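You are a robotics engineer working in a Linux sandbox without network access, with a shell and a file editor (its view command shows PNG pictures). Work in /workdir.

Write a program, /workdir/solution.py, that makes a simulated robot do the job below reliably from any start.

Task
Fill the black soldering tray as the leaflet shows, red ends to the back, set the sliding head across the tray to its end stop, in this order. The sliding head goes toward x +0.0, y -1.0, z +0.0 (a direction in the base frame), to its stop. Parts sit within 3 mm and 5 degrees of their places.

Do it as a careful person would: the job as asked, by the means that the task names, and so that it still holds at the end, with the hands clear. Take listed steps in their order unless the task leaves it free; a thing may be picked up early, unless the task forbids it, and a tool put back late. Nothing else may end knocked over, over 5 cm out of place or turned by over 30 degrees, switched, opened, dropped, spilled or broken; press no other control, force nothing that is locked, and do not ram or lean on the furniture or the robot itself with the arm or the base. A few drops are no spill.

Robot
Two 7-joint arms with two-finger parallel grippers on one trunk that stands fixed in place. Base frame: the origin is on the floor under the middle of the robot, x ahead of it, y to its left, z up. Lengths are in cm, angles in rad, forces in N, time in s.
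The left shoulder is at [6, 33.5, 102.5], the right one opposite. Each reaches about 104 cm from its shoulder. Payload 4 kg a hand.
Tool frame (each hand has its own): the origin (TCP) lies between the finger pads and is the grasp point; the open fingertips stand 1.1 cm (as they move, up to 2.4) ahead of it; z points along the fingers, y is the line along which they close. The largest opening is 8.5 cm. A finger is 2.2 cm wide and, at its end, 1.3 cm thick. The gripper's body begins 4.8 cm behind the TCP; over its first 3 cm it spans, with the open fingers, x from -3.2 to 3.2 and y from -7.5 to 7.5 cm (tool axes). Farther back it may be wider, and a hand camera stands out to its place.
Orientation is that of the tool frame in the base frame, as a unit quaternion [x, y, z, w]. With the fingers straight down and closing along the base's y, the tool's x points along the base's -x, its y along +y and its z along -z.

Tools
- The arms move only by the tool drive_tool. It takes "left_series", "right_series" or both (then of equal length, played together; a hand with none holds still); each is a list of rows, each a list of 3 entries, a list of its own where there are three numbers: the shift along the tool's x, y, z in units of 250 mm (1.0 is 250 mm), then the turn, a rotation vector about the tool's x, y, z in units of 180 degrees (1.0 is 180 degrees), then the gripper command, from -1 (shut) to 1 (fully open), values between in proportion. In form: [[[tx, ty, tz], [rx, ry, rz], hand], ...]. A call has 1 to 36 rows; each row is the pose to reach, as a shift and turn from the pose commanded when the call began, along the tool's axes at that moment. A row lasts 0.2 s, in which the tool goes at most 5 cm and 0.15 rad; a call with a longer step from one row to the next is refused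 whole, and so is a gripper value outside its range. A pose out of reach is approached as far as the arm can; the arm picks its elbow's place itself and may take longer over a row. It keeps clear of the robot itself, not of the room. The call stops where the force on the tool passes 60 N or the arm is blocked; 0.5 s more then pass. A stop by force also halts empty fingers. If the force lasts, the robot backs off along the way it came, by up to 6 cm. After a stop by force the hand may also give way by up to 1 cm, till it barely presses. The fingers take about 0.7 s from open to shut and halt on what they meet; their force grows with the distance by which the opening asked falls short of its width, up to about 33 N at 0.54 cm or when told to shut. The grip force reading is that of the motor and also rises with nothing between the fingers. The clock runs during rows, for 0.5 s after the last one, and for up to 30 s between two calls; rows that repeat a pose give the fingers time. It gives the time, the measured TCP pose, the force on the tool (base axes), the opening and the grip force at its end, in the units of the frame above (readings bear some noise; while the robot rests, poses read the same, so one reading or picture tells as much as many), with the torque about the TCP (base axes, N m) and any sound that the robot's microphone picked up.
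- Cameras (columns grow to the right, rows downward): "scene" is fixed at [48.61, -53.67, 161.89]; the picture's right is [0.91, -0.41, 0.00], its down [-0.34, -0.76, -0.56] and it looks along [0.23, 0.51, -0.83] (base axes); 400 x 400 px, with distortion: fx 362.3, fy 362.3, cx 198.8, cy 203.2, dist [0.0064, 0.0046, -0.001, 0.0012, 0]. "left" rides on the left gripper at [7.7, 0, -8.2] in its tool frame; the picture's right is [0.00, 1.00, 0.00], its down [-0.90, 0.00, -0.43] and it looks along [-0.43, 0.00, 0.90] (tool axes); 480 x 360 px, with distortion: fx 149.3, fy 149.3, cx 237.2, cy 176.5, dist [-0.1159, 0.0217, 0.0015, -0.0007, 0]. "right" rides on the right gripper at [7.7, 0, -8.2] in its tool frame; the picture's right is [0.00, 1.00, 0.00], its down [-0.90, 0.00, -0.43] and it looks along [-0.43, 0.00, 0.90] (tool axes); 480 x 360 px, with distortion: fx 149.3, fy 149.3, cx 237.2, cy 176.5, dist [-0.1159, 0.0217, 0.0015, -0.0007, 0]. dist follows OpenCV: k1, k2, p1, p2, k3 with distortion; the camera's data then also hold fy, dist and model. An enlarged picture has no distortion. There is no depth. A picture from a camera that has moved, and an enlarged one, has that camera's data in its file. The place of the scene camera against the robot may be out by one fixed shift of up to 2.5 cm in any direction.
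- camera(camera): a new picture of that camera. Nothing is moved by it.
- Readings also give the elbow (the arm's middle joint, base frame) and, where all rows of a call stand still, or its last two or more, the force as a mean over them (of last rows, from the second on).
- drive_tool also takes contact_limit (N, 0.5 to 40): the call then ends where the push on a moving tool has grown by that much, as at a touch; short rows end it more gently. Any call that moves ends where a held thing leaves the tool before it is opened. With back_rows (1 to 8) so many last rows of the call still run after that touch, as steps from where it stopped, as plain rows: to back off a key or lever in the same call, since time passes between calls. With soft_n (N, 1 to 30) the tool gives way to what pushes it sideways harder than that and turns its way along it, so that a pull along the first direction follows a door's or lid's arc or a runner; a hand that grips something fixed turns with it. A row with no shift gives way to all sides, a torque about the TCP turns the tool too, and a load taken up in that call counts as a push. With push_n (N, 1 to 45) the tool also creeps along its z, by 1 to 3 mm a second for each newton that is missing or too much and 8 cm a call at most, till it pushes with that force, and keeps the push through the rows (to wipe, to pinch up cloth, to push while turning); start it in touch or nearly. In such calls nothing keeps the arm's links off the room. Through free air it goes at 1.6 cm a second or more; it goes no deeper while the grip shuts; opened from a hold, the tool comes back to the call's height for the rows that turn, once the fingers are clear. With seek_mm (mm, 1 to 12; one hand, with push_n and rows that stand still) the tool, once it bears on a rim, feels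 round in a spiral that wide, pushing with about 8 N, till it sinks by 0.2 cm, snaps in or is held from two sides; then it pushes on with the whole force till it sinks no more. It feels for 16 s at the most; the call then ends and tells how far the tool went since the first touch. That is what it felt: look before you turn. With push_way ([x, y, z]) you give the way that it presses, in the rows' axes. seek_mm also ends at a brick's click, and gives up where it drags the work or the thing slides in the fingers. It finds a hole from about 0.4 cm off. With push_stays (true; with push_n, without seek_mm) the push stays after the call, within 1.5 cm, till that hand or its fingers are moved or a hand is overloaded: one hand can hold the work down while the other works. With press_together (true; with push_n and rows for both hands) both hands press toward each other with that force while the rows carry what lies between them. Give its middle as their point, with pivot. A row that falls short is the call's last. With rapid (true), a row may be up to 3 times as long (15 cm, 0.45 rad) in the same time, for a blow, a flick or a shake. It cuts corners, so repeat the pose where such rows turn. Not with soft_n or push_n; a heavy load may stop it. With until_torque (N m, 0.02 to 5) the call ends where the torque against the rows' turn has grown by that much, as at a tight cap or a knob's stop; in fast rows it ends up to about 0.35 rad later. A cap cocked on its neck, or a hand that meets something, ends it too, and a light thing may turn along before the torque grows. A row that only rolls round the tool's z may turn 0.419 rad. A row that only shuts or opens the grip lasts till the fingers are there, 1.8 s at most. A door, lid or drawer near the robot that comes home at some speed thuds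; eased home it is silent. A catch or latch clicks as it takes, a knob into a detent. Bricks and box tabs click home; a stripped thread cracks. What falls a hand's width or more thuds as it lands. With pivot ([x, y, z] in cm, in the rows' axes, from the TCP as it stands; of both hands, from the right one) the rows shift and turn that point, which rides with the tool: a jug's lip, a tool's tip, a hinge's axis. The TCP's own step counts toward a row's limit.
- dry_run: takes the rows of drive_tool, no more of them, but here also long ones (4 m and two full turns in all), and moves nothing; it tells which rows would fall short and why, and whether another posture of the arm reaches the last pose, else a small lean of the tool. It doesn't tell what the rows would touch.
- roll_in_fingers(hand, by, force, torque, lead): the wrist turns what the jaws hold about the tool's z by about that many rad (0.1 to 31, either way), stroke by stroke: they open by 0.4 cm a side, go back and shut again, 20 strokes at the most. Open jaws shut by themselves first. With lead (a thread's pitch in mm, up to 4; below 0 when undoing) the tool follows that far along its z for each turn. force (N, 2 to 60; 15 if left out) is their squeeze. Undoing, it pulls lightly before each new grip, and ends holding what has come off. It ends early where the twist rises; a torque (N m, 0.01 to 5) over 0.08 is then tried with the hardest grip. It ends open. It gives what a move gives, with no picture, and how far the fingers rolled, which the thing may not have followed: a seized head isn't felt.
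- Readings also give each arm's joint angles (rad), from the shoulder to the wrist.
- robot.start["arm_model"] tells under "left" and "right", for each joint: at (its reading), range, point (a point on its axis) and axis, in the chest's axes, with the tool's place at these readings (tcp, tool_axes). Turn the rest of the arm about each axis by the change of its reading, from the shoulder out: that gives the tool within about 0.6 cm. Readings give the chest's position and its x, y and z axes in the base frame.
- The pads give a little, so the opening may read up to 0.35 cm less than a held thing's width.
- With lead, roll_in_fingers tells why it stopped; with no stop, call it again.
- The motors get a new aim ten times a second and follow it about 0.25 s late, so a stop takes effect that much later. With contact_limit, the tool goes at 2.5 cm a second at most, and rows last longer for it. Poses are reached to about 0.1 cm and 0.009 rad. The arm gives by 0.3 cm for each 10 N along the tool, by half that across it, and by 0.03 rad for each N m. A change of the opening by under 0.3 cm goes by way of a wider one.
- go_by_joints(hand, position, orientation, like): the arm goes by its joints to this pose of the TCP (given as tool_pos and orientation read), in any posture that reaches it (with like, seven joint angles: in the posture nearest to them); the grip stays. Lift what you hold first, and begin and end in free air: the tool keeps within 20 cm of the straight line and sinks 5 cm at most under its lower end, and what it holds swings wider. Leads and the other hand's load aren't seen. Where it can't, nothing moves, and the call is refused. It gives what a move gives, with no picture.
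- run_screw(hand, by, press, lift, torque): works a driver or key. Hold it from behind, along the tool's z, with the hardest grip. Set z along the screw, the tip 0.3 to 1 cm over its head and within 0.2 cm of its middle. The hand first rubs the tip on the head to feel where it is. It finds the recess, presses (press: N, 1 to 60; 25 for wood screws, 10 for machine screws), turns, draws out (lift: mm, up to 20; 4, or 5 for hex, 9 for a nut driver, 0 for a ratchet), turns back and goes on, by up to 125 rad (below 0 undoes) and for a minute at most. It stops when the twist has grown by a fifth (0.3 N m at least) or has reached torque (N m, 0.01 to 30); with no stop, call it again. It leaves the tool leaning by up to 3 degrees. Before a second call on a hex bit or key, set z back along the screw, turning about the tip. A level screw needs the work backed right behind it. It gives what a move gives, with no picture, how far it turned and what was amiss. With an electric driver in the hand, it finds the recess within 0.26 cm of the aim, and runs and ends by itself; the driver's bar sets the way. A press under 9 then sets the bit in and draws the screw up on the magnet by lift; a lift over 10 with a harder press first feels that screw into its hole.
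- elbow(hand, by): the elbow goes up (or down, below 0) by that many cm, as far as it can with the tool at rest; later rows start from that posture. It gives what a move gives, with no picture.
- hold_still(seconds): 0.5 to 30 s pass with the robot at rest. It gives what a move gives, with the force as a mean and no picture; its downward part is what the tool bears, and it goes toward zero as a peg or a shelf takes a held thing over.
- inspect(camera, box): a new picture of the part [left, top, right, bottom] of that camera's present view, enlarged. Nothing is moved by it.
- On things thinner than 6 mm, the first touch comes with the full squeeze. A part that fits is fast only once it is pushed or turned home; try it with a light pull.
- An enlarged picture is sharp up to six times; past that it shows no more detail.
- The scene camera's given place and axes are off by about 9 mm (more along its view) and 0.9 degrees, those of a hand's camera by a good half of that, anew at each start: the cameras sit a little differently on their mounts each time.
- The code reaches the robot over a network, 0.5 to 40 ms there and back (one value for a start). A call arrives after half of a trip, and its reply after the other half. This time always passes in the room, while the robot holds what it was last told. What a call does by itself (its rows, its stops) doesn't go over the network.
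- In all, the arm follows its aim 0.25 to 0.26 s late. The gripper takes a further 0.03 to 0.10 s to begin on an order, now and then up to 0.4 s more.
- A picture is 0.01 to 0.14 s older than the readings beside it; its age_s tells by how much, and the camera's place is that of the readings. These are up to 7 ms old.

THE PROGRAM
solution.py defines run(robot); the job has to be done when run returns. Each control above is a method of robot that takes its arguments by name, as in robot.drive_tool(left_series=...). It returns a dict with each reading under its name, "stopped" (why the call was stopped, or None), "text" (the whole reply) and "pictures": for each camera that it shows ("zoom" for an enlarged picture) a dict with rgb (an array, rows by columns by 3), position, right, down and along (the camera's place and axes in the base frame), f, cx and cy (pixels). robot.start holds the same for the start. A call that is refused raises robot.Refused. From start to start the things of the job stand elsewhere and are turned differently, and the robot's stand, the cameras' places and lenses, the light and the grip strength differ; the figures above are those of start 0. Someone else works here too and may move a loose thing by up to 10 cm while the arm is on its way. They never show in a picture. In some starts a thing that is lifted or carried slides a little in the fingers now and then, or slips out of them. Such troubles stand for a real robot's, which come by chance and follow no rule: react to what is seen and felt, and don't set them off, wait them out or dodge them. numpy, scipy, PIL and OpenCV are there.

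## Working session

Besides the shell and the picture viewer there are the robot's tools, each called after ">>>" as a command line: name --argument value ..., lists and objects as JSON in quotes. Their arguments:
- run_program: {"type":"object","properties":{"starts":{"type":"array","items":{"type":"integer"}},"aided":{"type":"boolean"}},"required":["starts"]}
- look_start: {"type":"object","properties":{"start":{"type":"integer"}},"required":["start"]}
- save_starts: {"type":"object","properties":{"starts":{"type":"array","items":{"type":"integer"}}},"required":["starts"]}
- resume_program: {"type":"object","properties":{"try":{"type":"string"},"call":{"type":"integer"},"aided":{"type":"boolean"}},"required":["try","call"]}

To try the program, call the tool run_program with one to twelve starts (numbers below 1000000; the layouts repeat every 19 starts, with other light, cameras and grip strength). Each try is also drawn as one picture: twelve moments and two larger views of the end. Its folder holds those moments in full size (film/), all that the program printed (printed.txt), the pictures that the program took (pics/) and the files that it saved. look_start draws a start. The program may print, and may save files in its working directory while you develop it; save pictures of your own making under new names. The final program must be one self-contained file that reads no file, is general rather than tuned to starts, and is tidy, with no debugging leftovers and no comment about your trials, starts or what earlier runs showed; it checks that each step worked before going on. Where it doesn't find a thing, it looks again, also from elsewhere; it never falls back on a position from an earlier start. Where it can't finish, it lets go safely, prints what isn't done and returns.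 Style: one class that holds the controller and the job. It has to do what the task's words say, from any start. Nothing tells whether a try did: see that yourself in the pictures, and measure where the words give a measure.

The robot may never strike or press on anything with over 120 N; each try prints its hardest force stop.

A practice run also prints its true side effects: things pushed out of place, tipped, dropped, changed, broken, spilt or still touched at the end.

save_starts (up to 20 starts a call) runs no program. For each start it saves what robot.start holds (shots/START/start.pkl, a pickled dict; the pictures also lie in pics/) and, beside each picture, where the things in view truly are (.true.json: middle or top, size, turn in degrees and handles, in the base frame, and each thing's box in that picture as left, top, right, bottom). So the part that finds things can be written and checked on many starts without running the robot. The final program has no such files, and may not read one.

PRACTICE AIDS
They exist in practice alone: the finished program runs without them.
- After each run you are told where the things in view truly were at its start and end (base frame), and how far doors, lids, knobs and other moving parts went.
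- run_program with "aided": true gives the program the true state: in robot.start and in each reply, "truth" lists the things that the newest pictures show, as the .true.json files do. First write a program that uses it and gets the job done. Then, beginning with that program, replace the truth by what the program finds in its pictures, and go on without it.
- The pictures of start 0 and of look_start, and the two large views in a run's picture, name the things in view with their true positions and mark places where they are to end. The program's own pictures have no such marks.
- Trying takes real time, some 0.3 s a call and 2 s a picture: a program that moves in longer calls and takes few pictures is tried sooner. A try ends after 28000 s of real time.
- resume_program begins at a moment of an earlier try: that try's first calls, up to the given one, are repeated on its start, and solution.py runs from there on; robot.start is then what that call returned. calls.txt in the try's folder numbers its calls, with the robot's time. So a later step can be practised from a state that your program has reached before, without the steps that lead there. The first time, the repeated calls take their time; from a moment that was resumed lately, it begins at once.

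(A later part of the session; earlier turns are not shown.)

```bash
cd /workdir; cat dev/src/e_job.py
```

```text
    # ------------------------------------------------------------ finding loose parts

    def on_tray(self, pose):
        """A pose's position in the tray's frame."""
        return carry(inv(self.tray), pose[:3, 3])

    def known(self, model):
        return [part for part in self.loose if part.model is model]

    def forget(self, parts):
        self.loose = [part for part in self.loose if all(part is not other for other in parts)]

    def notice(self, view, model):
        """Take a closer look at each patch in a view that may be an unknown part of some kind."""
        height = self.tray[2, 3] + BENCH + 1.3
        marks = [carry(self.tray, (7.15, y, -.36)) for y in COLUMNS if model is PANEL]
        for place, yaw in patches(view, model.patch, height):
            poses = [part.pose for part in self.known(model)]
            poses += [self.tray @ slot.pose for slot in self.slots if slot.filled and slot.model is model]
            spots = [pixels(view, point) for point in marks + [carry(pose, model.patch.centre) for pose in poses]]
            if any(norm(on_level(view, spot, height)[0] - place) < .8 for spot in spots):
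                continue
            pose, quality = identify(self.look(place, 3 + model.bounds[1]), model, place, yaw)
            x, y, z = self.on_tray(pose)
            self.note("identify", model.name, quality, twist(pose))
            if quality > .65 and x < 32 and BENCH - .5 < z < 6 and all(distance(pose, other) > 1 for other in poses):
                self.loose.append(Record(model=model, pose=self.grounded(view, model, pose), examined=False))

    def grounded(self, view, model, pose):
        """A pose set upright and moved along the line of sight onto the bench, if the part seems to stand there."""
        level = self.tray[2, 3] + BENCH - model.bounds[4]
        place = on_level(view, pixels(view, pose[:3, 3]), level)[0]
        upright = flat(.25 * pose[:3, 3] + .75 * place, heading(pose))
        apart = gap(carry(inv(self.tray) @ upright, skin(model.bounds, 1)), self.ground[1:]) > -.1
        standing = model is not PANEL and apart and pose[2, 2] > .99 and abs(pose[2, 3] - level) < 1
        return upright if standing else pose

    def examine(self, part):
        """Settle from several slanting views how a tumbled link lies; one view often leaves that open."""
        point, views = part.pose[:3, 3], []
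        self.forget([part])
        self.use("left" if self.on_tray(part.pose)[1] > -5 else "right")
        self.asked[self.hand] = FULL_OPENING
        for yaw in (0, -50, -100, 50, -150):
            pose = next(self.viewpoints(point, 17, (-5, 10, 25, 45), (yaw,)), None)
            if pose is not None and len(views) < 3:
                self.travel(pose)
                views.append(self.look(point, 4))
        pose, quality = reconcile(views, part.model, point)
        self.note("EXAMINE", quality, len(views), pose[:3, 3], "tilt", np.degrees(np.arccos(pose[2, 2])))
        if quality > .62:
            self.loose.append(Record(model=part.model, pose=pose, examined=True))

    def survey(self, model, count, variant):
        """Look over so many places, from the likeliest on, until all parts of one kind are accounted for."""
        wanted = sum(slot.model is model and not slot.filled for slot in self.slots)
        away = 28 + .42 * model.bounds[1]
        for spot in sorted(self.SPOTS, key=lambda spot: norm(spot - self.on_tray(self.sought)[:2]))[:count]:
            if len(self.known(model)) >= wanted:
                return
            self.use("left" if spot[1] > 0 else "right")
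            point = carry(self.tray, (*spot, BENCH))
            poses = list(islice(self.viewpoints(point, away), 2 * variant + 1))
            if poses:
                self.asked[self.hand] = FULL_OPENING
                self.travel(poses[-1])
                self.notice(self.look(point, away - 12.5), model)

    def map_rack(self):
        """Note where the rack stands, from the panels that lie on it."""
        places = [self.on_tray(part.pose) for part in self.known(PANEL)]
        self.ground = np.vstack([GROUND, *(RACK + np.repeat((x, y, -.85), 2) for x, y, z in places if x < -10 and z > -1.4)])

    # ------------------------------------------------------------ choosing a part and a grasp

    def wrist_turn(self, hand, start, goal):
        return np.degrees(abs(attitude(hand, goal) - attitude(hand, start))[2])

    def placing(self, hand, start, slot, hold, width):
        """The nearest pose, in the tray's frame, in which a part that is held in some way can be set into a slot."""
        targets = [slot.pose @ flat(yaw=turn) for turn in slot.model.turns]
        for target in sorted(targets, key=lambda target: self.wrist_turn(hand, start, self.tray @ target @ inv(hold))):
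            tool = self.tray @ target @ inv(hold)
            if (tool[2, 2] < -.55 and tool[2, 0] > -.4 and reaches(hand, shifted(tool, self.ABOVE))
                    and self.room(tool, MACHINE, width) > 1 and self.room(tool, TRAY.boxes, width) > .08
                    and self.room(tool, GROUND, width) > -.15):
                return target
        return None

    def carrying(self, hand, tool, slot, grasp):
        """What it costs to bring a part from a grasp into a slot, with a fresh grasp on the way if need be."""
        hold = pinched(inv(grasp.tool))
        target = self.placing(hand, tool, slot, hold, grasp.width)
        if target is None:
            _, tilt, fall = set_down(frame(), slot.model, hold, grasp.width)
            return 4 + tilt / 10 + 2 * fall
        return self.wrist_turn(hand, tool, self.tray @ target @ inv(hold)) / 150

    def leeway(self, tool, opening, part):
        """How far the open hand stays from everything but the part that it is after."""
        points = carry(tool, gripper_skin(opening))
        others = [(other.pose, other.model.boxes) for other in self.loose if other is not part]
        others += [(self.tray @ slot.pose, slot.model.boxes) for slot in self.slots if slot.filled]
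        others = [other for other in others if distance(other[0], tool) < 7 + other[1].max()]
        return min(gap(carry(inv(pose), points), boxes) for pose, boxes in [(self.tray, FIXTURES), *others])

    def way_out(self, hand, tool, grasp, part):
        """The roomiest straight way from a grasp up into the open, and the room along it."""
        back, aside = -tool[:3, 2], np.array([0, SIDE[hand], 0])
        ways = [4.2 * unit(way) for way in (part.pose[:3, :3] @ grasp.up, back, back + (.4, 0, 0), back + .4 * aside)]
        rooms = [min(.9, *(self.leeway(shifted(tool, way * share), grasp.opening, part) for share in (.15, .3, .5, .75, 1)))
                 if way[2] > 2 and reaches(hand, shifted(tool, way)) else -9 for way in ways]
        return ways[np.argmax(rooms)], max(rooms)

    def plan(self, slot, parts, hands=HANDS):
        """The best part for a slot, and the hand and grasp with which to take it."""
        best = Record(cost=40, part=None)
        for part, hand in product(parts, hands):
            middle = self.on_tray(part.pose)
            base = (norm(middle - slot.pose[:3, 3]) / 25 + .5 * (hand != self.hand) + 6 * (norm(middle[:2] / (11, 18), np.inf) > 1)
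                    + max(0, -SIDE[hand] * middle[1]) / 10 + max(0, -SIDE[hand] * slot.pose[1, 3]) / 10)
            ways = part.model.grasps + (tumbled_grasps(part.pose) if is_tumbled(part) else [])
            if part.model is LINK and not is_tumbled(part) and middle[2] < BENCH + 1:
                ways = ways + SWEEPS
            for grasp in sorted(ways, key=lambda grasp: grasp.cost):
                cost, tool = base + grasp.cost, part.pose @ grasp.tool
                if cost > best.cost:
                    break
                if (not reaches(hand, tool) or tool[2, 2] > -.55
                        or self.room(tool, self.ground, grasp.width or grasp.opening) < -.12):
                    continue
                room = self.leeway(tool, grasp.opening, part)
                cost += sum(4 for other in self.failed if distance(tool, other) < 1 and angle(tool, other) < 12)
                cost += 3 * max(0, -tool[2, 0] - .2)
                if cost + crowding(room) < best.cost and grasp.width:
                    cost += self.carrying(hand, tool, slot, grasp)
                if cost + crowding(room) < best.cost:
                    way, room_out = self.way_out(hand, tool, grasp, part)
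                    cost += crowding(min(room, room_out))
                    if cost < best.cost:
                        best = Record(cost=cost, part=part, hand=hand, grasp=grasp, way=way, room=min(room, room_out))
        return best if best.part else None

    # ------------------------------------------------------------ picking up

    def best_seen(self, model, pose):
        """Where to look for a part under the hand; of a bar, the end on the camera's side has to be in view."""
        along = pose[:3, 0] * (self.here()[:3, 0] @ pose[:3, 0])
        return pose[:3, 3] + 6 * along * (model is BAR)

    def sight(self, part):
        """A part's pose as seen from close by, or None if it is no longer there."""
        model = part.model
        view = self.look(self.best_seen(model, part.pose), 3.5 + .8 * model.bounds[1])
        guesses = [part.pose @ flat(yaw=turn) for turn in np.arange(-2, 3) * 5 / model.bounds[1]]
        pose, quality = locate(view, model, guesses, 1.0, (.5, .5, .3, .02, .02, .2))
        self.note("sight", quality, twist(inv(part.pose) @ pose))
        if quality < (.5 if part.examined else .78):
            part.examined = False
            for place, yaw in patches(view, model.patch, part.pose[2, 3]):
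                if norm(place - carry(part.pose, model.patch.centre)) < 1.2:
                    pose, quality = max((pose, quality), identify(view, model, place, yaw), key=lambda find: find[1])
                    self.note("resight", quality, twist(inv(part.pose) @ pose))
        return self.grounded(view, model, pose) if quality > .5 else None

    def grip(self, part, grasp):
        """Shut the fingers on a part; it counts as held if it has the right width."""
        self.set_opening(0)
        self.forget([part])
        if abs(self.opening() - grasp.width + .05) < .3:
            self.held = Record(model=part.model, width=grasp.width, hold=pinched(inv(self.here()) @ part.pose))
            self.vacated.append(part)
        else:
            self.set_opening(grasp.opening)

    def sweep_out(self, part, grasp):
        """Close the fingers most of the way, at an even height over the bench, so that one of them pushes a link along."""
        start = self.here()
        for opening in (7.6, 6.4, 4.8, 2.4):
            self.drive([start @ frame((0, 0, fingertip(FULL_OPENING) - fingertip(opening)))])
            self.set_opening(opening)
        self.set_opening(3.2)
        part.pose = part.pose @ frame(grasp.sweep)

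    def pick(self, plan):
        """Take a part up, unless it turns out to lie elsewhere than thought, or has to be swept out first."""
        part, grasp = plan.part, plan.grasp
        self.note("PLAN", plan.hand, part.model.name, part.pose[:3, 3], "cost", plan.cost, "room", plan.room, "att", np.degrees(attitude(plan.hand, part.pose @ grasp.tool)).round(), grasp.width, grasp.opening, plan.way)
        self.use(plan.hand)
        self.asked[self.hand] = grasp.opening
        self.failed.append(part.pose @ grasp.tool)
        self.sought = part.pose
        self.travel(shifted(part.pose @ grasp.tool, plan.way))
        pose = self.sight(part)
        if pose is None:
            self.forget([part])
            raise Mishap(f"a {part.model.name} is not where it was")
        tool = pose @ grasp.tool
        moved, part.pose = distance(pose, part.pose) > .7 or angle(pose, part.pose) > 12, pose
        room = self.leeway(tool, grasp.opening, part)
        self.note("room now", room, "stretch", stretch(self.hand, tool))
        if moved or room < min(plan.room, .5) - .15 or stretch(self.hand, tool) > REACH + .25:
            part.examined = part.examined and not moved
            self.failed.pop()
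            return
        legs = [(shifted(tool, .85 * plan.way), .4), (shifted(tool, .45 * plan.way), .4), (tool, .18)]
        left = self.feel(legs, 4) if room > .6 else self.feel(legs, 7, soft=3)
        self.note("approach left", left)
        down = left < 1.3 * grasp.bite
        if down and grasp.width:
            self.grip(part, grasp)
        elif down:
            self.sweep_out(part, grasp)
        self.feel([(shifted(self.here(), plan.way * (1 - left / norm(plan.way))), .5)], 12, soft=30 if room > .6 else 5)
        if self.held or down and not grasp.width:
            self.failed.pop()
        else:
            raise Mishap(f"a {part.model.name} could not be gripped")

    # ------------------------------------------------------------ setting down

    def look_at_slot(self, slot, pose):
        """A view of a part at or over its slot, and the tray's pose as that view shows it."""
        model = slot.model
        view = self.look(self.best_seen(model, pose) + (0, 0, -1), 4 + (.7 if model is BAR else .55) * model.bounds[1])
        screens = [(pose, model.bounds[None])]
        screens += [(self.tray @ other.pose, other.model.bounds[None]) for other in self.slots if other.filled]
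        tray, quality = locate(view, TRAY, [self.tray], .4, (.3, .3, .2, .0005, .0005, .02), screens)
        self.note("local tray", quality, twist(inv(self.tray) @ tray))
        return view, tray if quality > .5 else self.tray

    def check_hold(self, view):
        """Measure how the part sits in the fingers; tells whether it could be made out."""
        model, hold = self.held.model, self.held.hold
        edges, ways = model.gripped or model, [unit(np.cross(view.tool[:3, 1], (0, 0, 1)))]
        across, reach = abs(hold[1, :3]) > .7, min(1.3, .2 * model.bounds[1])
        spread = np.r_[np.where(across, .1, (reach, reach, reach / 4)), np.where(across, .03, .01)]
        pose, quality = locate(view, edges, [view.tool @ hold], reach, spread, ways=ways)
        self.note("hold", quality, twist(inv(view.tool @ hold) @ pose), twist(inv(view.tool) @ pose)[:3])
        if quality < .82:
            slips = [shifted(view.tool @ hold @ frame(turn=tilt * hold[1, :3]), (0, 0, -drop))
                     for drop, tilt in product(np.arange(-1, 7) * .17, np.arange(-4, 5) * model.swing)]
            slid, fitting = locate(view, edges, slips, reach, spread * (1, 1, 2, 2, 2, 1), ways=ways)
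            self.note("wide hold", fitting, twist(inv(view.tool @ hold) @ slid))
            if fitting > max(.65, quality + .15):
                pose, quality = slid, fitting
        if quality > .55:
            self.held.hold = inv(view.tool) @ pose
        return quality > .55

    def let_go(self):
        """Open the fingers wider than any of the part, and draw them off it."""
        span = np.ptp(carry(self.held.hold, skin(self.held.model.bounds, np.inf))[:, 1])
        self.held = None
        self.set_opening(span + .45)
        self.feel([(shifted(self.here(), (0, 0, 3.8)), .5)], 12)

    def line_up(self, slot):
        """Bring the held part over its slot; gives the tool pose that will seat it, or None if there is none."""
        tray, looked_from = self.tray, None
        for _ in range(5):
            target = self.placing(self.hand, self.here(), slot, self.held.hold, self.held.width)
            if target is None:
                break
            tool = tray @ target @ inv(self.held.hold)
            hover = shifted(tool, self.HOVER)
            if looked_from is not None and distance(looked_from, hover) < .7 and angle(looked_from, hover) < 3:
                return tool
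            if distance(self.here(), hover) > 1.5 or angle(self.here(), hover) > 10:
                self.travel(shifted(tool, self.ABOVE))
            self.feel([(hover, .5)], 4)
            view, tray = self.look_at_slot(slot, self.here() @ self.held.hold)
            if not self.check_hold(view):
                break
            looked_from = view.tool
        return None

    def insert(self, slot):
        """Lower the held part into its slot, wobbling it if it catches; tells whether it went in."""
        aside = self.tray[:3, 0] * .2 * np.sign(slot.pose[0, 3]) * (slot.model is PANEL)
        for wobble in (.1 * (slot.model is BAR), .1, .15, .1):
            tool = self.line_up(slot)
            if tool is None:
                break
            legs = [(shifted(tool, aside + (0, 0, 2.3)), .4)]
            if slot.model is PANEL:
                legs += [(shifted(tool, aside + (0, 0, .9)), .25), (shifted(tool, (0, 0, .65)), .15)]
            left = self.feel(legs + [(shifted(tool, (0, 0, -.12)), .06 if wobble else .11)], 8 if wobble else 5, wobble)
            self.note("INSERT", slot.model.name, "wobble", wobble, "left", left)
            if left < .35:
                self.let_go()
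                return True
            self.feel([(shifted(self.here(), (0, 0, 3.5 - left)), .5)], 12)
        return False

    def put_aside(self):
        """Set the held part down on a free place, as nearly upright as the hand can, to take it afresh."""
        model, hand, hold = self.held.model, self.hand, self.held.hold
        places = [part.pose for part in self.vacated if part.model is model and part.pose[2, 2] > .998
                  and norm(self.on_tray(part.pose)[:2] / (9, 30), np.inf) > 1 and self.on_tray(part.pose)[0] < 10]
        places += [self.tray @ flat((x, SIDE[hand] * y, BENCH - model.bounds[4]), yaw)
                   for x, y, yaw in product((6, 0, -5), (33, 37), (0, 90))]
        tools = [set_down(place @ flat(yaw=yaw), model, hold, self.held.width)[0] for place, yaw in product(places, (0, 180))]
        for tool in sorted(tools, key=lambda tool: distance(tool, self.here()) + self.wrist_turn(hand, self.here(), tool) / 8):
            corners = carry(tool @ hold, skin(model.bounds, 1))
            if (reaches(hand, shifted(tool, self.ABOVE)) and self.leeway(tool, round(self.held.width + 1.5, 1), None) > 1
                    and self.room(tool, self.ground, self.held.width) > -.15 and gap(carry(inv(self.tray), corners), np.vstack([MACHINE, GROUND[1]])) > 1
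                    and all(gap(carry(inv(part.pose), corners), part.model.boxes) > 2 for part in self.loose)):
                break
        else:
            raise Mishap("there is no free place on the bench")
        self.note("ASIDE", (tool @ hold)[:3, 3], "tilt", np.degrees(np.arccos((tool @ hold)[2, 2])), "att", np.degrees(attitude(hand, tool)).round())
        self.travel(shifted(tool, self.ABOVE))
        self.feel([(shifted(tool, (0, 0, 1.5)), .4), (shifted(tool, (0, 0, -.8)), .12)], 3)
        self.sought = self.here() @ hold
        self.let_go()

    def looks_seated(self, slot):
        """Whether the hand's camera shows a part lying true in a slot."""
        view, tray = self.look_at_slot(slot, self.tray @ slot.pose)
        edges = slot.model.seated or slot.model
        pose, quality = locate(view, edges, [tray @ slot.pose], .4, (.3, .3, .1, .03, .03, .1))
        off, corners = inv(tray @ slot.pose) @ pose, skin(slot.model.bounds, np.inf)
        worst = norm(carry(off, corners) - corners, axis=1).max()
        self.note("SEATED", slot.model.name, quality, worst, twist(off))
        return quality > .6 and worst < (.6 if slot.model is BAR else .33) and abs(twist(off)[5]) < np.radians(4)

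    def is_seated(self, slot):
        """Check a slot from where the hand is and, in doubt, from better places."""
        if self.looks_seated(slot):
            return True
        self.asked[self.hand] = FULL_OPENING
        for pose in islice(self.viewpoints((self.tray @ slot.pose)[:3, 3], 17 + slot.model.bounds[1]), 0, 4, 3):
            self.travel(pose)
            if self.looks_seated(slot):
                return True
        return False

    def fetch(self, slot, attempt):
        """Look for parts that suit a slot, as far as need be, and take one up."""
        model = slot.model
        if not self.known(model):
            self.survey(model, len(self.SPOTS), self.searches % 3)
            self.searches += 1
        elif attempt:
            self.survey(model, 2, 0)
        if self.ground is GROUND:
            self.map_rack()
        for part in self.known(model):
            if is_tumbled(part) and not part.examined:
                self.examine(part)
        plan = self.plan(slot, self.known(model))
        if plan is None:
            self.forget(self.known(model))
        else:
            self.pick(plan)

    def fill(self, slot):
        """Get a part into a slot, starting over after any mishap."""
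        self.sought, self.searches = self.tray @ flat((*slot.model.usual, 0)), 0
        for attempt in range(16):
            try:
                if not self.held:
                    self.fetch(slot, attempt)
                if self.held and self.insert(slot):
                    self.sought = self.here()
                    slot.filled = self.is_seated(slot)
                elif self.held:
                    self.put_aside()
            except Mishap as mishap:
                self.note("MISHAP", mishap)
                self.sought = self.here()
                self.withdraw()
            if slot.filled:
                return
        raise Mishap(f"a {slot.model.name} would not go into its place")

    def fill_all(self, model):
        """Fill the slots for one kind of part, and look them over once more before they get covered."""
        slots = [slot for slot in self.slots if slot.model is model]
        for _ in range(3):
            for slot in slots:
                if not slot.filled:
                    self.fill(slot)
            self.asked[self.hand] = FULL_OPENING
            self.travel(next(self.viewpoints(self.tray[:3, 3], 24)))
            for slot in slots:
                slot.filled = self.is_seated(slot)
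            if all(slot.filled for slot in slots):
                return
        raise Mishap(f"a {model.name} does not stay in its place")

    # ------------------------------------------------------------ the head

    def handle_grip(self, along):
        return self.tray @ leaning((0, along, 17.2), -30, 30)

    def find_head(self, likely):
        """How far along the rail the head stands, going by its yellow spool; the likeliest place is tried first."""
        for along in [likely, *range(HEAD_START, HEAD_STOP - 1, -8)]:
            self.move(shifted(self.handle_grip(along), (-3, 0, 7)))
            view = self.look(carry(self.tray, (10, along, 11)), 12)
            spots = np.argwhere(coloured(view, (58, 90), 70))[:, ::-1]
            points = carry(inv(self.tray), on_level(view, spots, self.tray[2, 3] + 12.5))
            places = points[(abs(points[:, 0] - 10.2) < 3) & (abs(points[:, 1] - along) < 9), 1]
            if len(places) > 100:
                low, high = np.percentile(places, (3, 97))
                self.note("HEAD", len(places), low, high)
                if 2.3 < high - low < 5:
                    return (low + high) / 2
        raise Mishap("the head is not to be found")

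    def slide_head(self):
        """Take the head by its handle and ease it along the rail to its stop."""
        self.use("left")
        self.asked[self.hand] = FULL_OPENING
        self.travel(shifted(self.handle_grip(HEAD_START), (-3, 0, 7)))
        along = self.find_head(HEAD_START)
        for _ in range(4):
            self.move(shifted(self.handle_grip(along), (-3, 0, 7)))
            if self.feel([(self.handle_grip(along), .5)], 6) < .5:
                self.set_opening(0)
            felt_stop = False
            if 2.4 < self.opening() < 4.5:
                self.feel([(self.handle_grip(min(along, HEAD_STOP + 1)), .5)], 25, soft=10)
                felt_stop = self.feel([(self.handle_grip(HEAD_STOP - 1.2), .1)], 10, soft=10) > .3
            self.set_opening(FULL_OPENING)
            self.move(shifted(self.here(), (-3, 0, 7)))
            along = self.find_head(self.on_tray(self.here())[1])
            if felt_stop and along < HEAD_STOP + .6:
                self.move(self.home_pose())
                return
        raise Mishap("the head did not get to its stop")

    # ------------------------------------------------------------ the whole job

    def give_up(self):
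        """Set down whatever is held, and take the hand away."""
        for step in (self.withdraw, lambda: self.held and self.put_aside(), lambda: self.travel(self.home_pose())):
            try:
                step()
            except Mishap as mishap:
                print(f"While clearing up, {mishap}.")

    def run(self):
        try:
            for self.hand in HANDS:
                self.untwist()
            for hand in HANDS[::-1]:
                self.use(hand)
                self.calibrate()
            for model in (PANEL, LINK, BAR):
                self.fill_all(model)
            self.slide_head()
            print("Done: the tray is filled and the head stands at its stop.")
        except Mishap as mishap:
            missing = [slot.model.name for slot in self.slots if not slot.filled]
            print(f"Not done: {mishap}. Parts not in place: {', '.join(missing) or 'none'}. The head is not at its stop.")
            if self.tray is not None:
                self.give_up()
```

```bash
cd /workdir; cat dev/build.sh dev/tail.py dev/t_full.py dev/t_x.py dev/lg.sh dev/lg2.sh dev/lib.py /tmp/w/k8.py /tmp/w/ed.py
```

```text
#!/bin/bash
# build.sh [test file]: with a test file, appends the logging tail
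cd /workdir
if [ -n "$1" ]; then cat dev/src/[a-y]_*.py dev/tail.py dev/$1 > solution.py; else cat dev/src/*.py > solution.py; fi
python3 -m py_compile solution.py && wc -l solution.py

import pickle as _pickle
_log=open('log.txt','w',buffering=1)
def log(*a): print(*a,file=_log)
np.set_printoptions(suppress=True,precision=3,linewidth=190)
class Spy:
    def __init__(s,robot):
        s.robot=robot; s.start=robot.start; s.Refused=robot.Refused; s.n=0; s.truth=None; s.t=0
    def __getattr__(s,name):
        f=getattr(s.robot,name)
        def g(**k):
            try: r=f(**k)
            except s.Refused as e:
                log('REFUSED',name,e); raise
            s.n+=1; s.last=r; s.t=r.get('time',s.t)
            if r.get('truth') is not None: s.truth=r['truth']
            if name not in('inspect','camera'):
                h='left' if 'left_series' in k or k.get('hand')=='left' else 'right'
                o={a:b for a,b in k.items() if 'series' not in a and a not in('hand','position','orientation','like')}
                if h+'_tool_pos' in r:
                    log(f"  [{s.n}] t={r['time']:.1f} {name[:5]} {h[0]} n={len(k.get(h+'_series',[]))} p={r[h+'_tool_pos']} F={r[h+'_ft_force']} w={r[h+'_gripper_width']} g={r[h+'_grasp_force']} q={np.round(r[h+'_joint angles'],1).tolist()} {o or ''} {(r['stopped'] or '')[:100]}")
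                t=r['text']
                extra=[l for l in t.split('\n') if not any(l.startswith(p) for p in ('time','left_','right_','chest','left joints allow','right joints allow','stops so far'))]
                if extra and any(x.strip() for x in extra) and 'changed by as much' not in t: log('     TEXT',' | '.join(extra)[:400])
            return r
        return g
class Dev(TrayJob):
    k=0
    def note(s,*a): log('#',*[round(float(x),3) if isinstance(x,(float,np.floating)) else x for x in a])
    def look(s,point,radius):
        v=super().look(point,radius); s.k+=1; v.k=s.k; hand=s.hand
        pic=s.robot.last['pictures']['zoom']
        import sys
        who=sys._getframe(1).f_code.co_name; who2=sys._getframe(2).f_code.co_name
        _pickle.dump(dict(pic=pic,tool=v.tool,mount=s.mount[hand],opening=s.opening(),hand=hand,tray=s.tray,truth=s.robot.truth,who=who,who2=who2,point=point,filled=[x.filled for x in s.slots],hold=None if not s.held else (s.held.model.name,s.held.hold)),open(f'v{s.k:03d}.pkl','wb'))
        log(f'  [{s.robot.n}] look {s.k} {who} {hand} {np.round(point,1)} r={radius:.1f}')
        if s.robot.truth and who in('sight','look_at_slot','put_aside'):
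            near=[t for t in s.robot.truth if 'yaw' in t and any(n in t['name'] for n in('solar','link','bar'))]
            if near:
                t=min(near,key=lambda t:norm(np.array(t['centre'])-point)); log('   truth',t['name'][-5:],t['centre'],t['yaw'],t['tilt'])
        return v
    def fill(s,slot):
        pass
        s.save(); log('# FILL',s.slots.index(slot) if 0 else [x is slot for x in s.slots].index(True),slot.model.name,'call',s.robot.n,'t',s.robot.t)
        return super().fill(slot)
    def save(s):
        d={k:getattr(s,k) for k in('mount','tool','averaged','asked','hand','tray','ground','failed')}
        d['filled']=[x.filled for x in s.slots]
        for k in('loose','vacated'): d[k]=[(p.model.name,p.pose) for p in getattr(s,k)]
        d['lens']={h:{k:(v if k!='rgb' else v[:,:,:1]*0) for k,v in s.lens[h].items()} for h in HANDS}
        _pickle.dump(d,open(f'state{s.robot.n}.pkl','wb'))
    @classmethod
    def resume(cls,robot,f):
        d=_pickle.load(open(f,'rb')); n=int(f.split('state')[-1][:-4])
        spy=Spy(robot); spy.n=n; spy.start=dict(robot.start,pictures=d['lens']); s=cls(spy)
        M=dict(panel=PANEL,link=LINK,bar=BAR)
        for k in('mount','tool','averaged','asked','hand','tray','ground','failed'): setattr(s,k,d[k])
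        for k in('loose','vacated'): setattr(s,k,[Record(model=M[a],pose=b,examined=False) for a,b in d[k]])
        for x,y in zip(s.slots,d['filled']): x.filled=y
        return s
def run(robot):
    j=Dev(Spy(robot))
    try: j.run()
    except Mishap as e: print('NOT DONE',e); log('NOT DONE',e)
def run(robot):
    j=Dev(Spy(robot))
    for j.hand in HANDS: j.untwist()
    for hand in HANDS[::-1]:
        j.use(hand); j.calibrate()
    try:
        j.fill_all(LINK)
    except Mishap as e: log('NOT DONE',e)
#!/bin/bash
# lg.sh run-folder : notes only
grep -E '^#|truth|TEXT|REFUSED|NOT DONE|look' /workdir/runs/$1/log.txt | cut -c1-${2:-150}
#!/bin/bash
# lg2.sh RUN FROM [TO]: compact log
sed -n "/$2/,${3:-\$}p" /workdir/runs/$1/log.txt | sed 's/ q=\[[^]]*\]//; s/contact_limit/c/; s/the force on the tool.*//; s/drive //; s/  */ /g' | cut -c1-170 | grep -v 'local tray'
import glob,pickle,sys,os,time
exec(''.join(open(_f).read() for _f in sorted(glob.glob('/workdir/dev/src/[a-y]_*.py'))))
np.set_printoptions(suppress=True,precision=3,linewidth=170)
def load(f): return pickle.load(open(f,'rb'))
def show(f,im): cv2.imwrite(f,np.ascontiguousarray(im[:,:,::-1]) if im.ndim==3 else im)
def mkview(pic,tool,mount,opening,hand=None):
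    T=tool@mount
    return Record(rgb=pic['rgb'],hsv=cv2.cvtColor(cv2.GaussianBlur(pic['rgb'],(0,0),.7),cv2.COLOR_RGB2HSV),image=np.log(cv2.GaussianBlur(pic['rgb'].astype(np.float32),(0,0),.7)+20),focus=pic['f'],centre=np.array([pic['cx'],pic['cy']]),world=inv(T),eye=T[:3,3],tool=tool,screens=[(tool,gripper_boxes(opening))],opening=opening,hand=hand)
def oldview(f,mount=None):
    d=load(f); h=d['hand']; r=d['read']
    tool=frame(r[h+'_tool_pos'],Rotation.from_quat(r[h+'_orientation']).as_rotvec())
    return mkview(d['pic'],tool,MOUNT if mount is None else mount,r[h+'_gripper_width'],h)
def overlay(v,P,s=2,col=(255,0,255),im=None,r=20):
    if im is None: im=cv2.resize(v.rgb,None,fx=s,fy=s,interpolation=cv2.INTER_CUBIC)
    for u,w in (pixels(v,P)+.5)*s-.5:
        if abs(u)<5000 and abs(w)<5000: cv2.circle(im,(int(u*16),int(w*16)),r,col,-1,16,4)
    return im
def draw(v,model,T,s=2,col=(255,0,255),im=None,screens=()):
    e,n=shown_edges(v,model,T,screens); return overlay(v,carry(T,e[:,:3]),s,col,im)
def wire(v,T,boxes,s=2,col=(255,0,255),im=None):
    if im is None: im=cv2.resize(v.rgb,None,fx=s,fy=s,interpolation=cv2.INTER_CUBIC)
    for b in boxes:
        C=np.array(list(product(b[0:2],b[2:4],b[4:6]))); uv=(pixels(v,carry(T,C))+.5)*s-.5
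        for i in range(8):
            for k in (1,2,4):
                if not i&k and abs(uv[[i,i|k]]).max()<5000: cv2.line(im,tuple((uv[i]*16).astype(int)),tuple((uv[i|k]*16).astype(int)),col,1,16,4)
    return im
def tile(ims,cols):
    h=max(i.shape[0] for i in ims); w=max(i.shape[1] for i in ims)
    out=np.zeros((h*((len(ims)+cols-1)//cols),w*cols,3),np.uint8)
    for k,i in enumerate(ims): out[k//cols*h:k//cols*h+i.shape[0],k%cols*w:k%cols*w+i.shape[1]]=i
    return out
def yaw(T): return np.degrees(np.arctan2(T[1,0],T[0,0]))
def ortho(v,T,x0,x1,y0,y1,res=0.02,step=1):
    X,Y=np.meshgrid(np.arange(x1,x0,-res),np.arange(y1,y0,-res),indexing='ij')
    uv=pixels(v,carry(T,np.stack([X,Y,0*X],-1))).astype(np.float32)
    im=cv2.remap(v.rgb,uv[...,0],uv[...,1],cv2.INTER_CUBIC)
    xs=np.arange(np.floor(x1/step)*step,x0,-step); ys=np.arange(np.floor(y1/step)*step,y0,-step)
    for x in xs:
        r=int(round((x1-x)/res)); cv2.putText(im,f'{x:g}',(2,r+4),0,0.35,(255,0,255))
        for y in ys: cv2.circle(im,(int(round((y1-y)/res)),r),1,(255,0,255),-1)
    for y in ys: cv2.putText(im,f'{y:g}',(int(round((y1-y)/res))-6,12),0,0.35,(255,0,255))
    return im
def newview(f,mount=None):
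    d=load(f); v=mkview(d['pic'],d['tool'],d['mount'] if mount is None else mount,d['opening'],d['hand']); v.d=d; return v
def status(v,model,P,s,screens=()):
    im=cv2.resize(v.rgb,None,fx=s,fy=s,interpolation=cv2.INTER_CUBIC)
    e,n=shown_edges(v,model,P,screens); overlay(v,carry(P,e[:,:3]),s,(255,0,255),im)
    f=find_edges(v,model,P,.06,screens)
    miss=((pixels(v,carry(P,f.points))-f.spots)*f.normals).sum(1)/f.slack
    for (u,w),m in zip((f.spots+.5)*s-.5,miss): cv2.circle(im,(int(u*16),int(w*16)),20,(0,255,0) if abs(m)<1 else (0,255,255),-1,16,4)
    return im
exec(open('/workdir/dev/lib.py').read())
class R: pass
st=load('/workdir/shots/0/start.pkl'); r=R(); r.start=st
j=TrayJob(r); j.tray=flat((70.5,-2,76.38)); j.note=lambda *a:None
print(len(gripper_skin(2.4)))
links=[(18.7,21.7,36),(20,23.5,-34),(20,23.5,56),(20.6,24.4,-34),(18.8,25.2,-11),(22.5,21.5,-8),(16.8,26.5,-13),(23.3,26.6,18),(18.7,26.4,36),(22.4,24.7,-21),(16.1,26.9,1),(20,25.1,-10),(17.8,29.8,-17),(15.9,30.9,23),(14.1,31.6,16)]
for x,y,yw in links:
    p=Record(model=LINK,pose=j.tray@flat((x,y,BENCH+.7),yw),examined=False); j.loose=[p]; t=time.time()
    b=j.plan(j.slots[8],[p])
    tool=p.pose@b.grasp.tool
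    j.hand=b.hand; j.asked['left']=b.grasp.opening; j.state=dict(st,left_gripper_width=b.grasp.opening); j.tool['left']=j.tray@leaning((0,9,8),-90,30)
    t1=time.time()-t; t=time.time()
    try: n=len(j.route(shifted(tool,b.way)))
    except Mishap as e: n=str(e)
    print((x,y,yw),'cost %.1f room %.2f'%(b.cost,b.room),b.grasp.width,b.grasp.opening,np.degrees(attitude(b.hand,tool)).round(),b.way.round(1),'roll',np.degrees(tool[2,1]).round(),n,'%.1f s %.1f s'%(t1,time.time()-t))
import sys
def sub(f,a,b,n=1):
    p='/workdir/dev/src/'+f; s=open(p).read()
    assert s.count(a)>=1,(f,a)
    assert n!=1 or s.count(a)==1,(f,a,s.count(a))
    open(p,'w').write(s.replace(a,b))
def between(f,a,b,new):
    p='/workdir/dev/src/'+f; s=open(p).read()
    i=s.index(a); j=s.index(b,i) if b else len(s)
    open(p,'w').write(s[:i]+new+s[j:])
```

```bash
cd /workdir; dev/lg2.sh 029_start7 'FILL 11' | head -70; ls runs | tail -8
```

```text
# FILL 11 link call 210 t 454.8
# PLAN left link [87.292 24.27 74.783] cost 21.259 room 0.73 att [-28. -20. -8.] 0.84 2.0 [0.316 2.015 3.672]
 [211] t=484.4 l n=33 p=[87.78, 27.36, 80.93] F=[0.1, 0.3, 0.4] w=2.02 g=0.1 
 [212] look 76 sight left [87.3 24.3 74.8] r=4.1
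 truth link [87.3, 24.5, 74.7] -13.0 0
# sight 1.0 [-0.108 -0.19 0.008 0.001 -0.002 0.016]
# room now 0.874 stretch 71.496
 [213] t=488.6 l n=18 p=[87.64, 25.6, 77.26] F=[0.6, -0.5, -0.1] w=2.02 g=0.0 {'c': 4, 'soft_n': 30} 
# approach left 0.006
 [214] t=489.7 l n=1 p=[87.59, 25.58, 77.51] F=[-0.3, 0.9, 3.1] w=0.93 g=34.4 
 [215] t=492.1 l n=9 p=[87.88, 27.49, 80.86] F=[0.2, -0.4, -0.8] w=0.93 g=33.6 {'c': 12, 'soft_n': 30} 
 [216] t=496.2 l n=36 p=[78.93, 30.85, 80.71] F=[0.1, -0.6, -0.7] w=0.0 g=26.4 stopped in row 8 (left hand): the held thing left the tool; the commanded pose is now the m
 TEXT stopped in row 8 (left hand): the held thing left the tool; the commanded pose is now the measured one
# MISHAP a part slipped out of the fingers
 [217] t=498.4 l n=8 p=[65.42, 33.26, 92.05] F=[0.0, 0.2, -0.3] w=8.52 g=0.1 
 [218] look 77 survey left [70.5 33. 74. ] r=15.8
 [219] t=500.2 l n=6 p=[79.48, 38.07, 91.96] F=[-0.3, -0.2, 0.4] w=8.52 g=0.0 
 [220] look 78 survey left [84.5 38.1 74. ] r=15.8
 [221] look 79 notice left [86.9 33.4 75.3] r=3.7
# identify link 0.854 [86.909 33.365 74.707 0.121 2.469 1.833]
 [222] look 80 notice left [79.5 55.3 75.3] r=3.7
# identify link 0.438 [78.931 57.353 71.943 -0.029 -2.819 -1.105]
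 [223] t=505.9 l n=6 p=[81.54, 33.16, 80.74] F=[1.0, -0.4, 0.5] w=8.52 g=0.1 
 [224] look 81 examine left [86.9 33.4 74.7] r=4.0
 [225] t=509.6 l n=15 p=[83.42, 37.4, 80.91] F=[0.5, 0.3, -0.1] w=8.52 g=0.1 
 [226] look 82 examine left [86.9 33.4 74.7] r=4.0
# EXAMINE 1.0 2 [86.985 33.36 74.746] tilt 115.586
 [227] t=525.9 l n=8 p=[67.7, 37.52, 91.95] F=[-0.5, -0.9, -0.9] w=8.52 g=0.0 
 [228] look 83 survey left [70.5 33. 74. ] r=15.8
 [229] look 84 notice left [86.8 33.1 75.3] r=3.7
# identify link 0.967 [86.787 33.26 74.972 0.201 2.607 1.688]
 [230] t=530.6 l n=18 p=[81.57, 33.16, 81.01] F=[0.2, 0.3, -0.4] w=8.52 g=0.1 
 [231] look 85 examine left [86.8 33.3 75. ] r=4.0
 [232] t=534.2 l n=15 p=[83.41, 37.35, 81.21] F=[0.1, 0.2, -0.8] w=8.52 g=0.1 
 [233] look 86 examine left [86.8 33.3 75. ] r=4.0
# EXAMINE 0.971 2 [86.939 33.307 74.826] tilt 115.131
 [234] t=550.3 l n=16 p=[62.33, 33.06, 90.77] F=[-0.6, -0.7, 0.7] w=8.52 g=0.1 
 [235] look 87 survey left [70.5 33. 74. ] r=15.8
 [236] look 88 notice left [86.2 33.2 75.3] r=3.7
# identify link 0.983 [86.66 33.286 74.929 -1.979 0.146 -0.053]
 [237] t=553.4 l n=9 p=[81.3, 33.33, 81.15] F=[0.0, -0.4, -0.1] w=8.52 g=0.0 
 [238] look 89 examine left [86.7 33.3 74.9] r=4.0
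 [239] t=557.0 l n=15 p=[83.22, 37.48, 81.14] F=[0.3, -0.1, -0.4] w=8.52 g=0.0 
 [240] look 90 examine left [86.7 33.3 74.9] r=4.0
# EXAMINE 0.941 2 [86.923 33.292 74.726] tilt 114.762
 [241] t=574.9 l n=15 p=[65.43, 33.0, 92.04] F=[0.1, -0.4, -0.6] w=8.52 g=0.1 
 [242] look 91 survey left [70.5 33. 74. ] r=15.8
 [243] t=576.7 l n=6 p=[79.41, 38.09, 92.13] F=[-0.2, 0.1, 0.1] w=8.52 g=0.1 
 [244] look 92 survey left [84.5 38.1 74. ] r=15.8
 [245] look 93 notice left [87. 33.4 75.3] r=3.7
# identify link 0.875 [86.968 33.226 74.931 -0.147 -1.864 2.436]
 [246] look 94 notice left [79.5 55.6 75.3] r=3.7
# identify link 0.367 [79.027 56.831 72.642 0.026 -2.779 -1.099]
 [247] look 95 notice left [71. 55.5 75.3] r=3.7
# identify link 0.8 [70.719 54.961 75.349 -2.077 -1.443 -0.792]
 [248] t=587.8 l n=6 p=[81.69, 33.29, 81.22] F=[-0.1, 0.3, 0.5] w=8.52 g=0.1 
 [249] look 96 examine left [87. 33.2 74.9] r=4.0
 [250] t=591.4 l n=15 p=[83.47, 37.36, 81.23] F=[0.4, 0.0, 0.0] w=8.52 g=0.1 
 [251] look 97 examine left [87. 33.2 74.9] r=4.0
# EXAMINE 1.0 2 [86.961 33.323 74.697] tilt 114.675
 [252] t=607.8 l n=17 p=[69.05, 55.01, 83.49] F=[-0.3, -0.2, -0.2] w=8.52 g=0.0 
 [253] look 98 examine left [70.7 55. 75.3] r=4.0
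 [254] t=610.8 l n=12 p=[69.83, 56.05, 83.42] F=[0.7, -0.7, 0.3] w=8.52 g=0.1 
 [255] look 99 examine left [70.7 55. 75.3] r=4.0
 [256] t=613.8 l n=12 p=[71.06, 56.52, 83.48] F=[-0.3, 0.2, 0.0] w=8.52 g=0.1 
 [257] look 100 examine left [70.7 55. 75.3] r=4.0
# EXAMINE 0.453 3 [70.177 55.954 74.07 ] tilt 67.925
 [258] t=634.4 l n=14 p=[67.9, 37.51, 91.99] F=[-0.1, -0.2, -0.1] w=8.52 g=0.2 
 [259] look 101 survey left [70.5 33. 74. ] r=15.8
 [260] look 102 notice left [86.7 33.2 75.3] r=3.7
024_start6
025_start6
026_start6
027_start6
028_start0
028_start16
029_start1
029_start7
```

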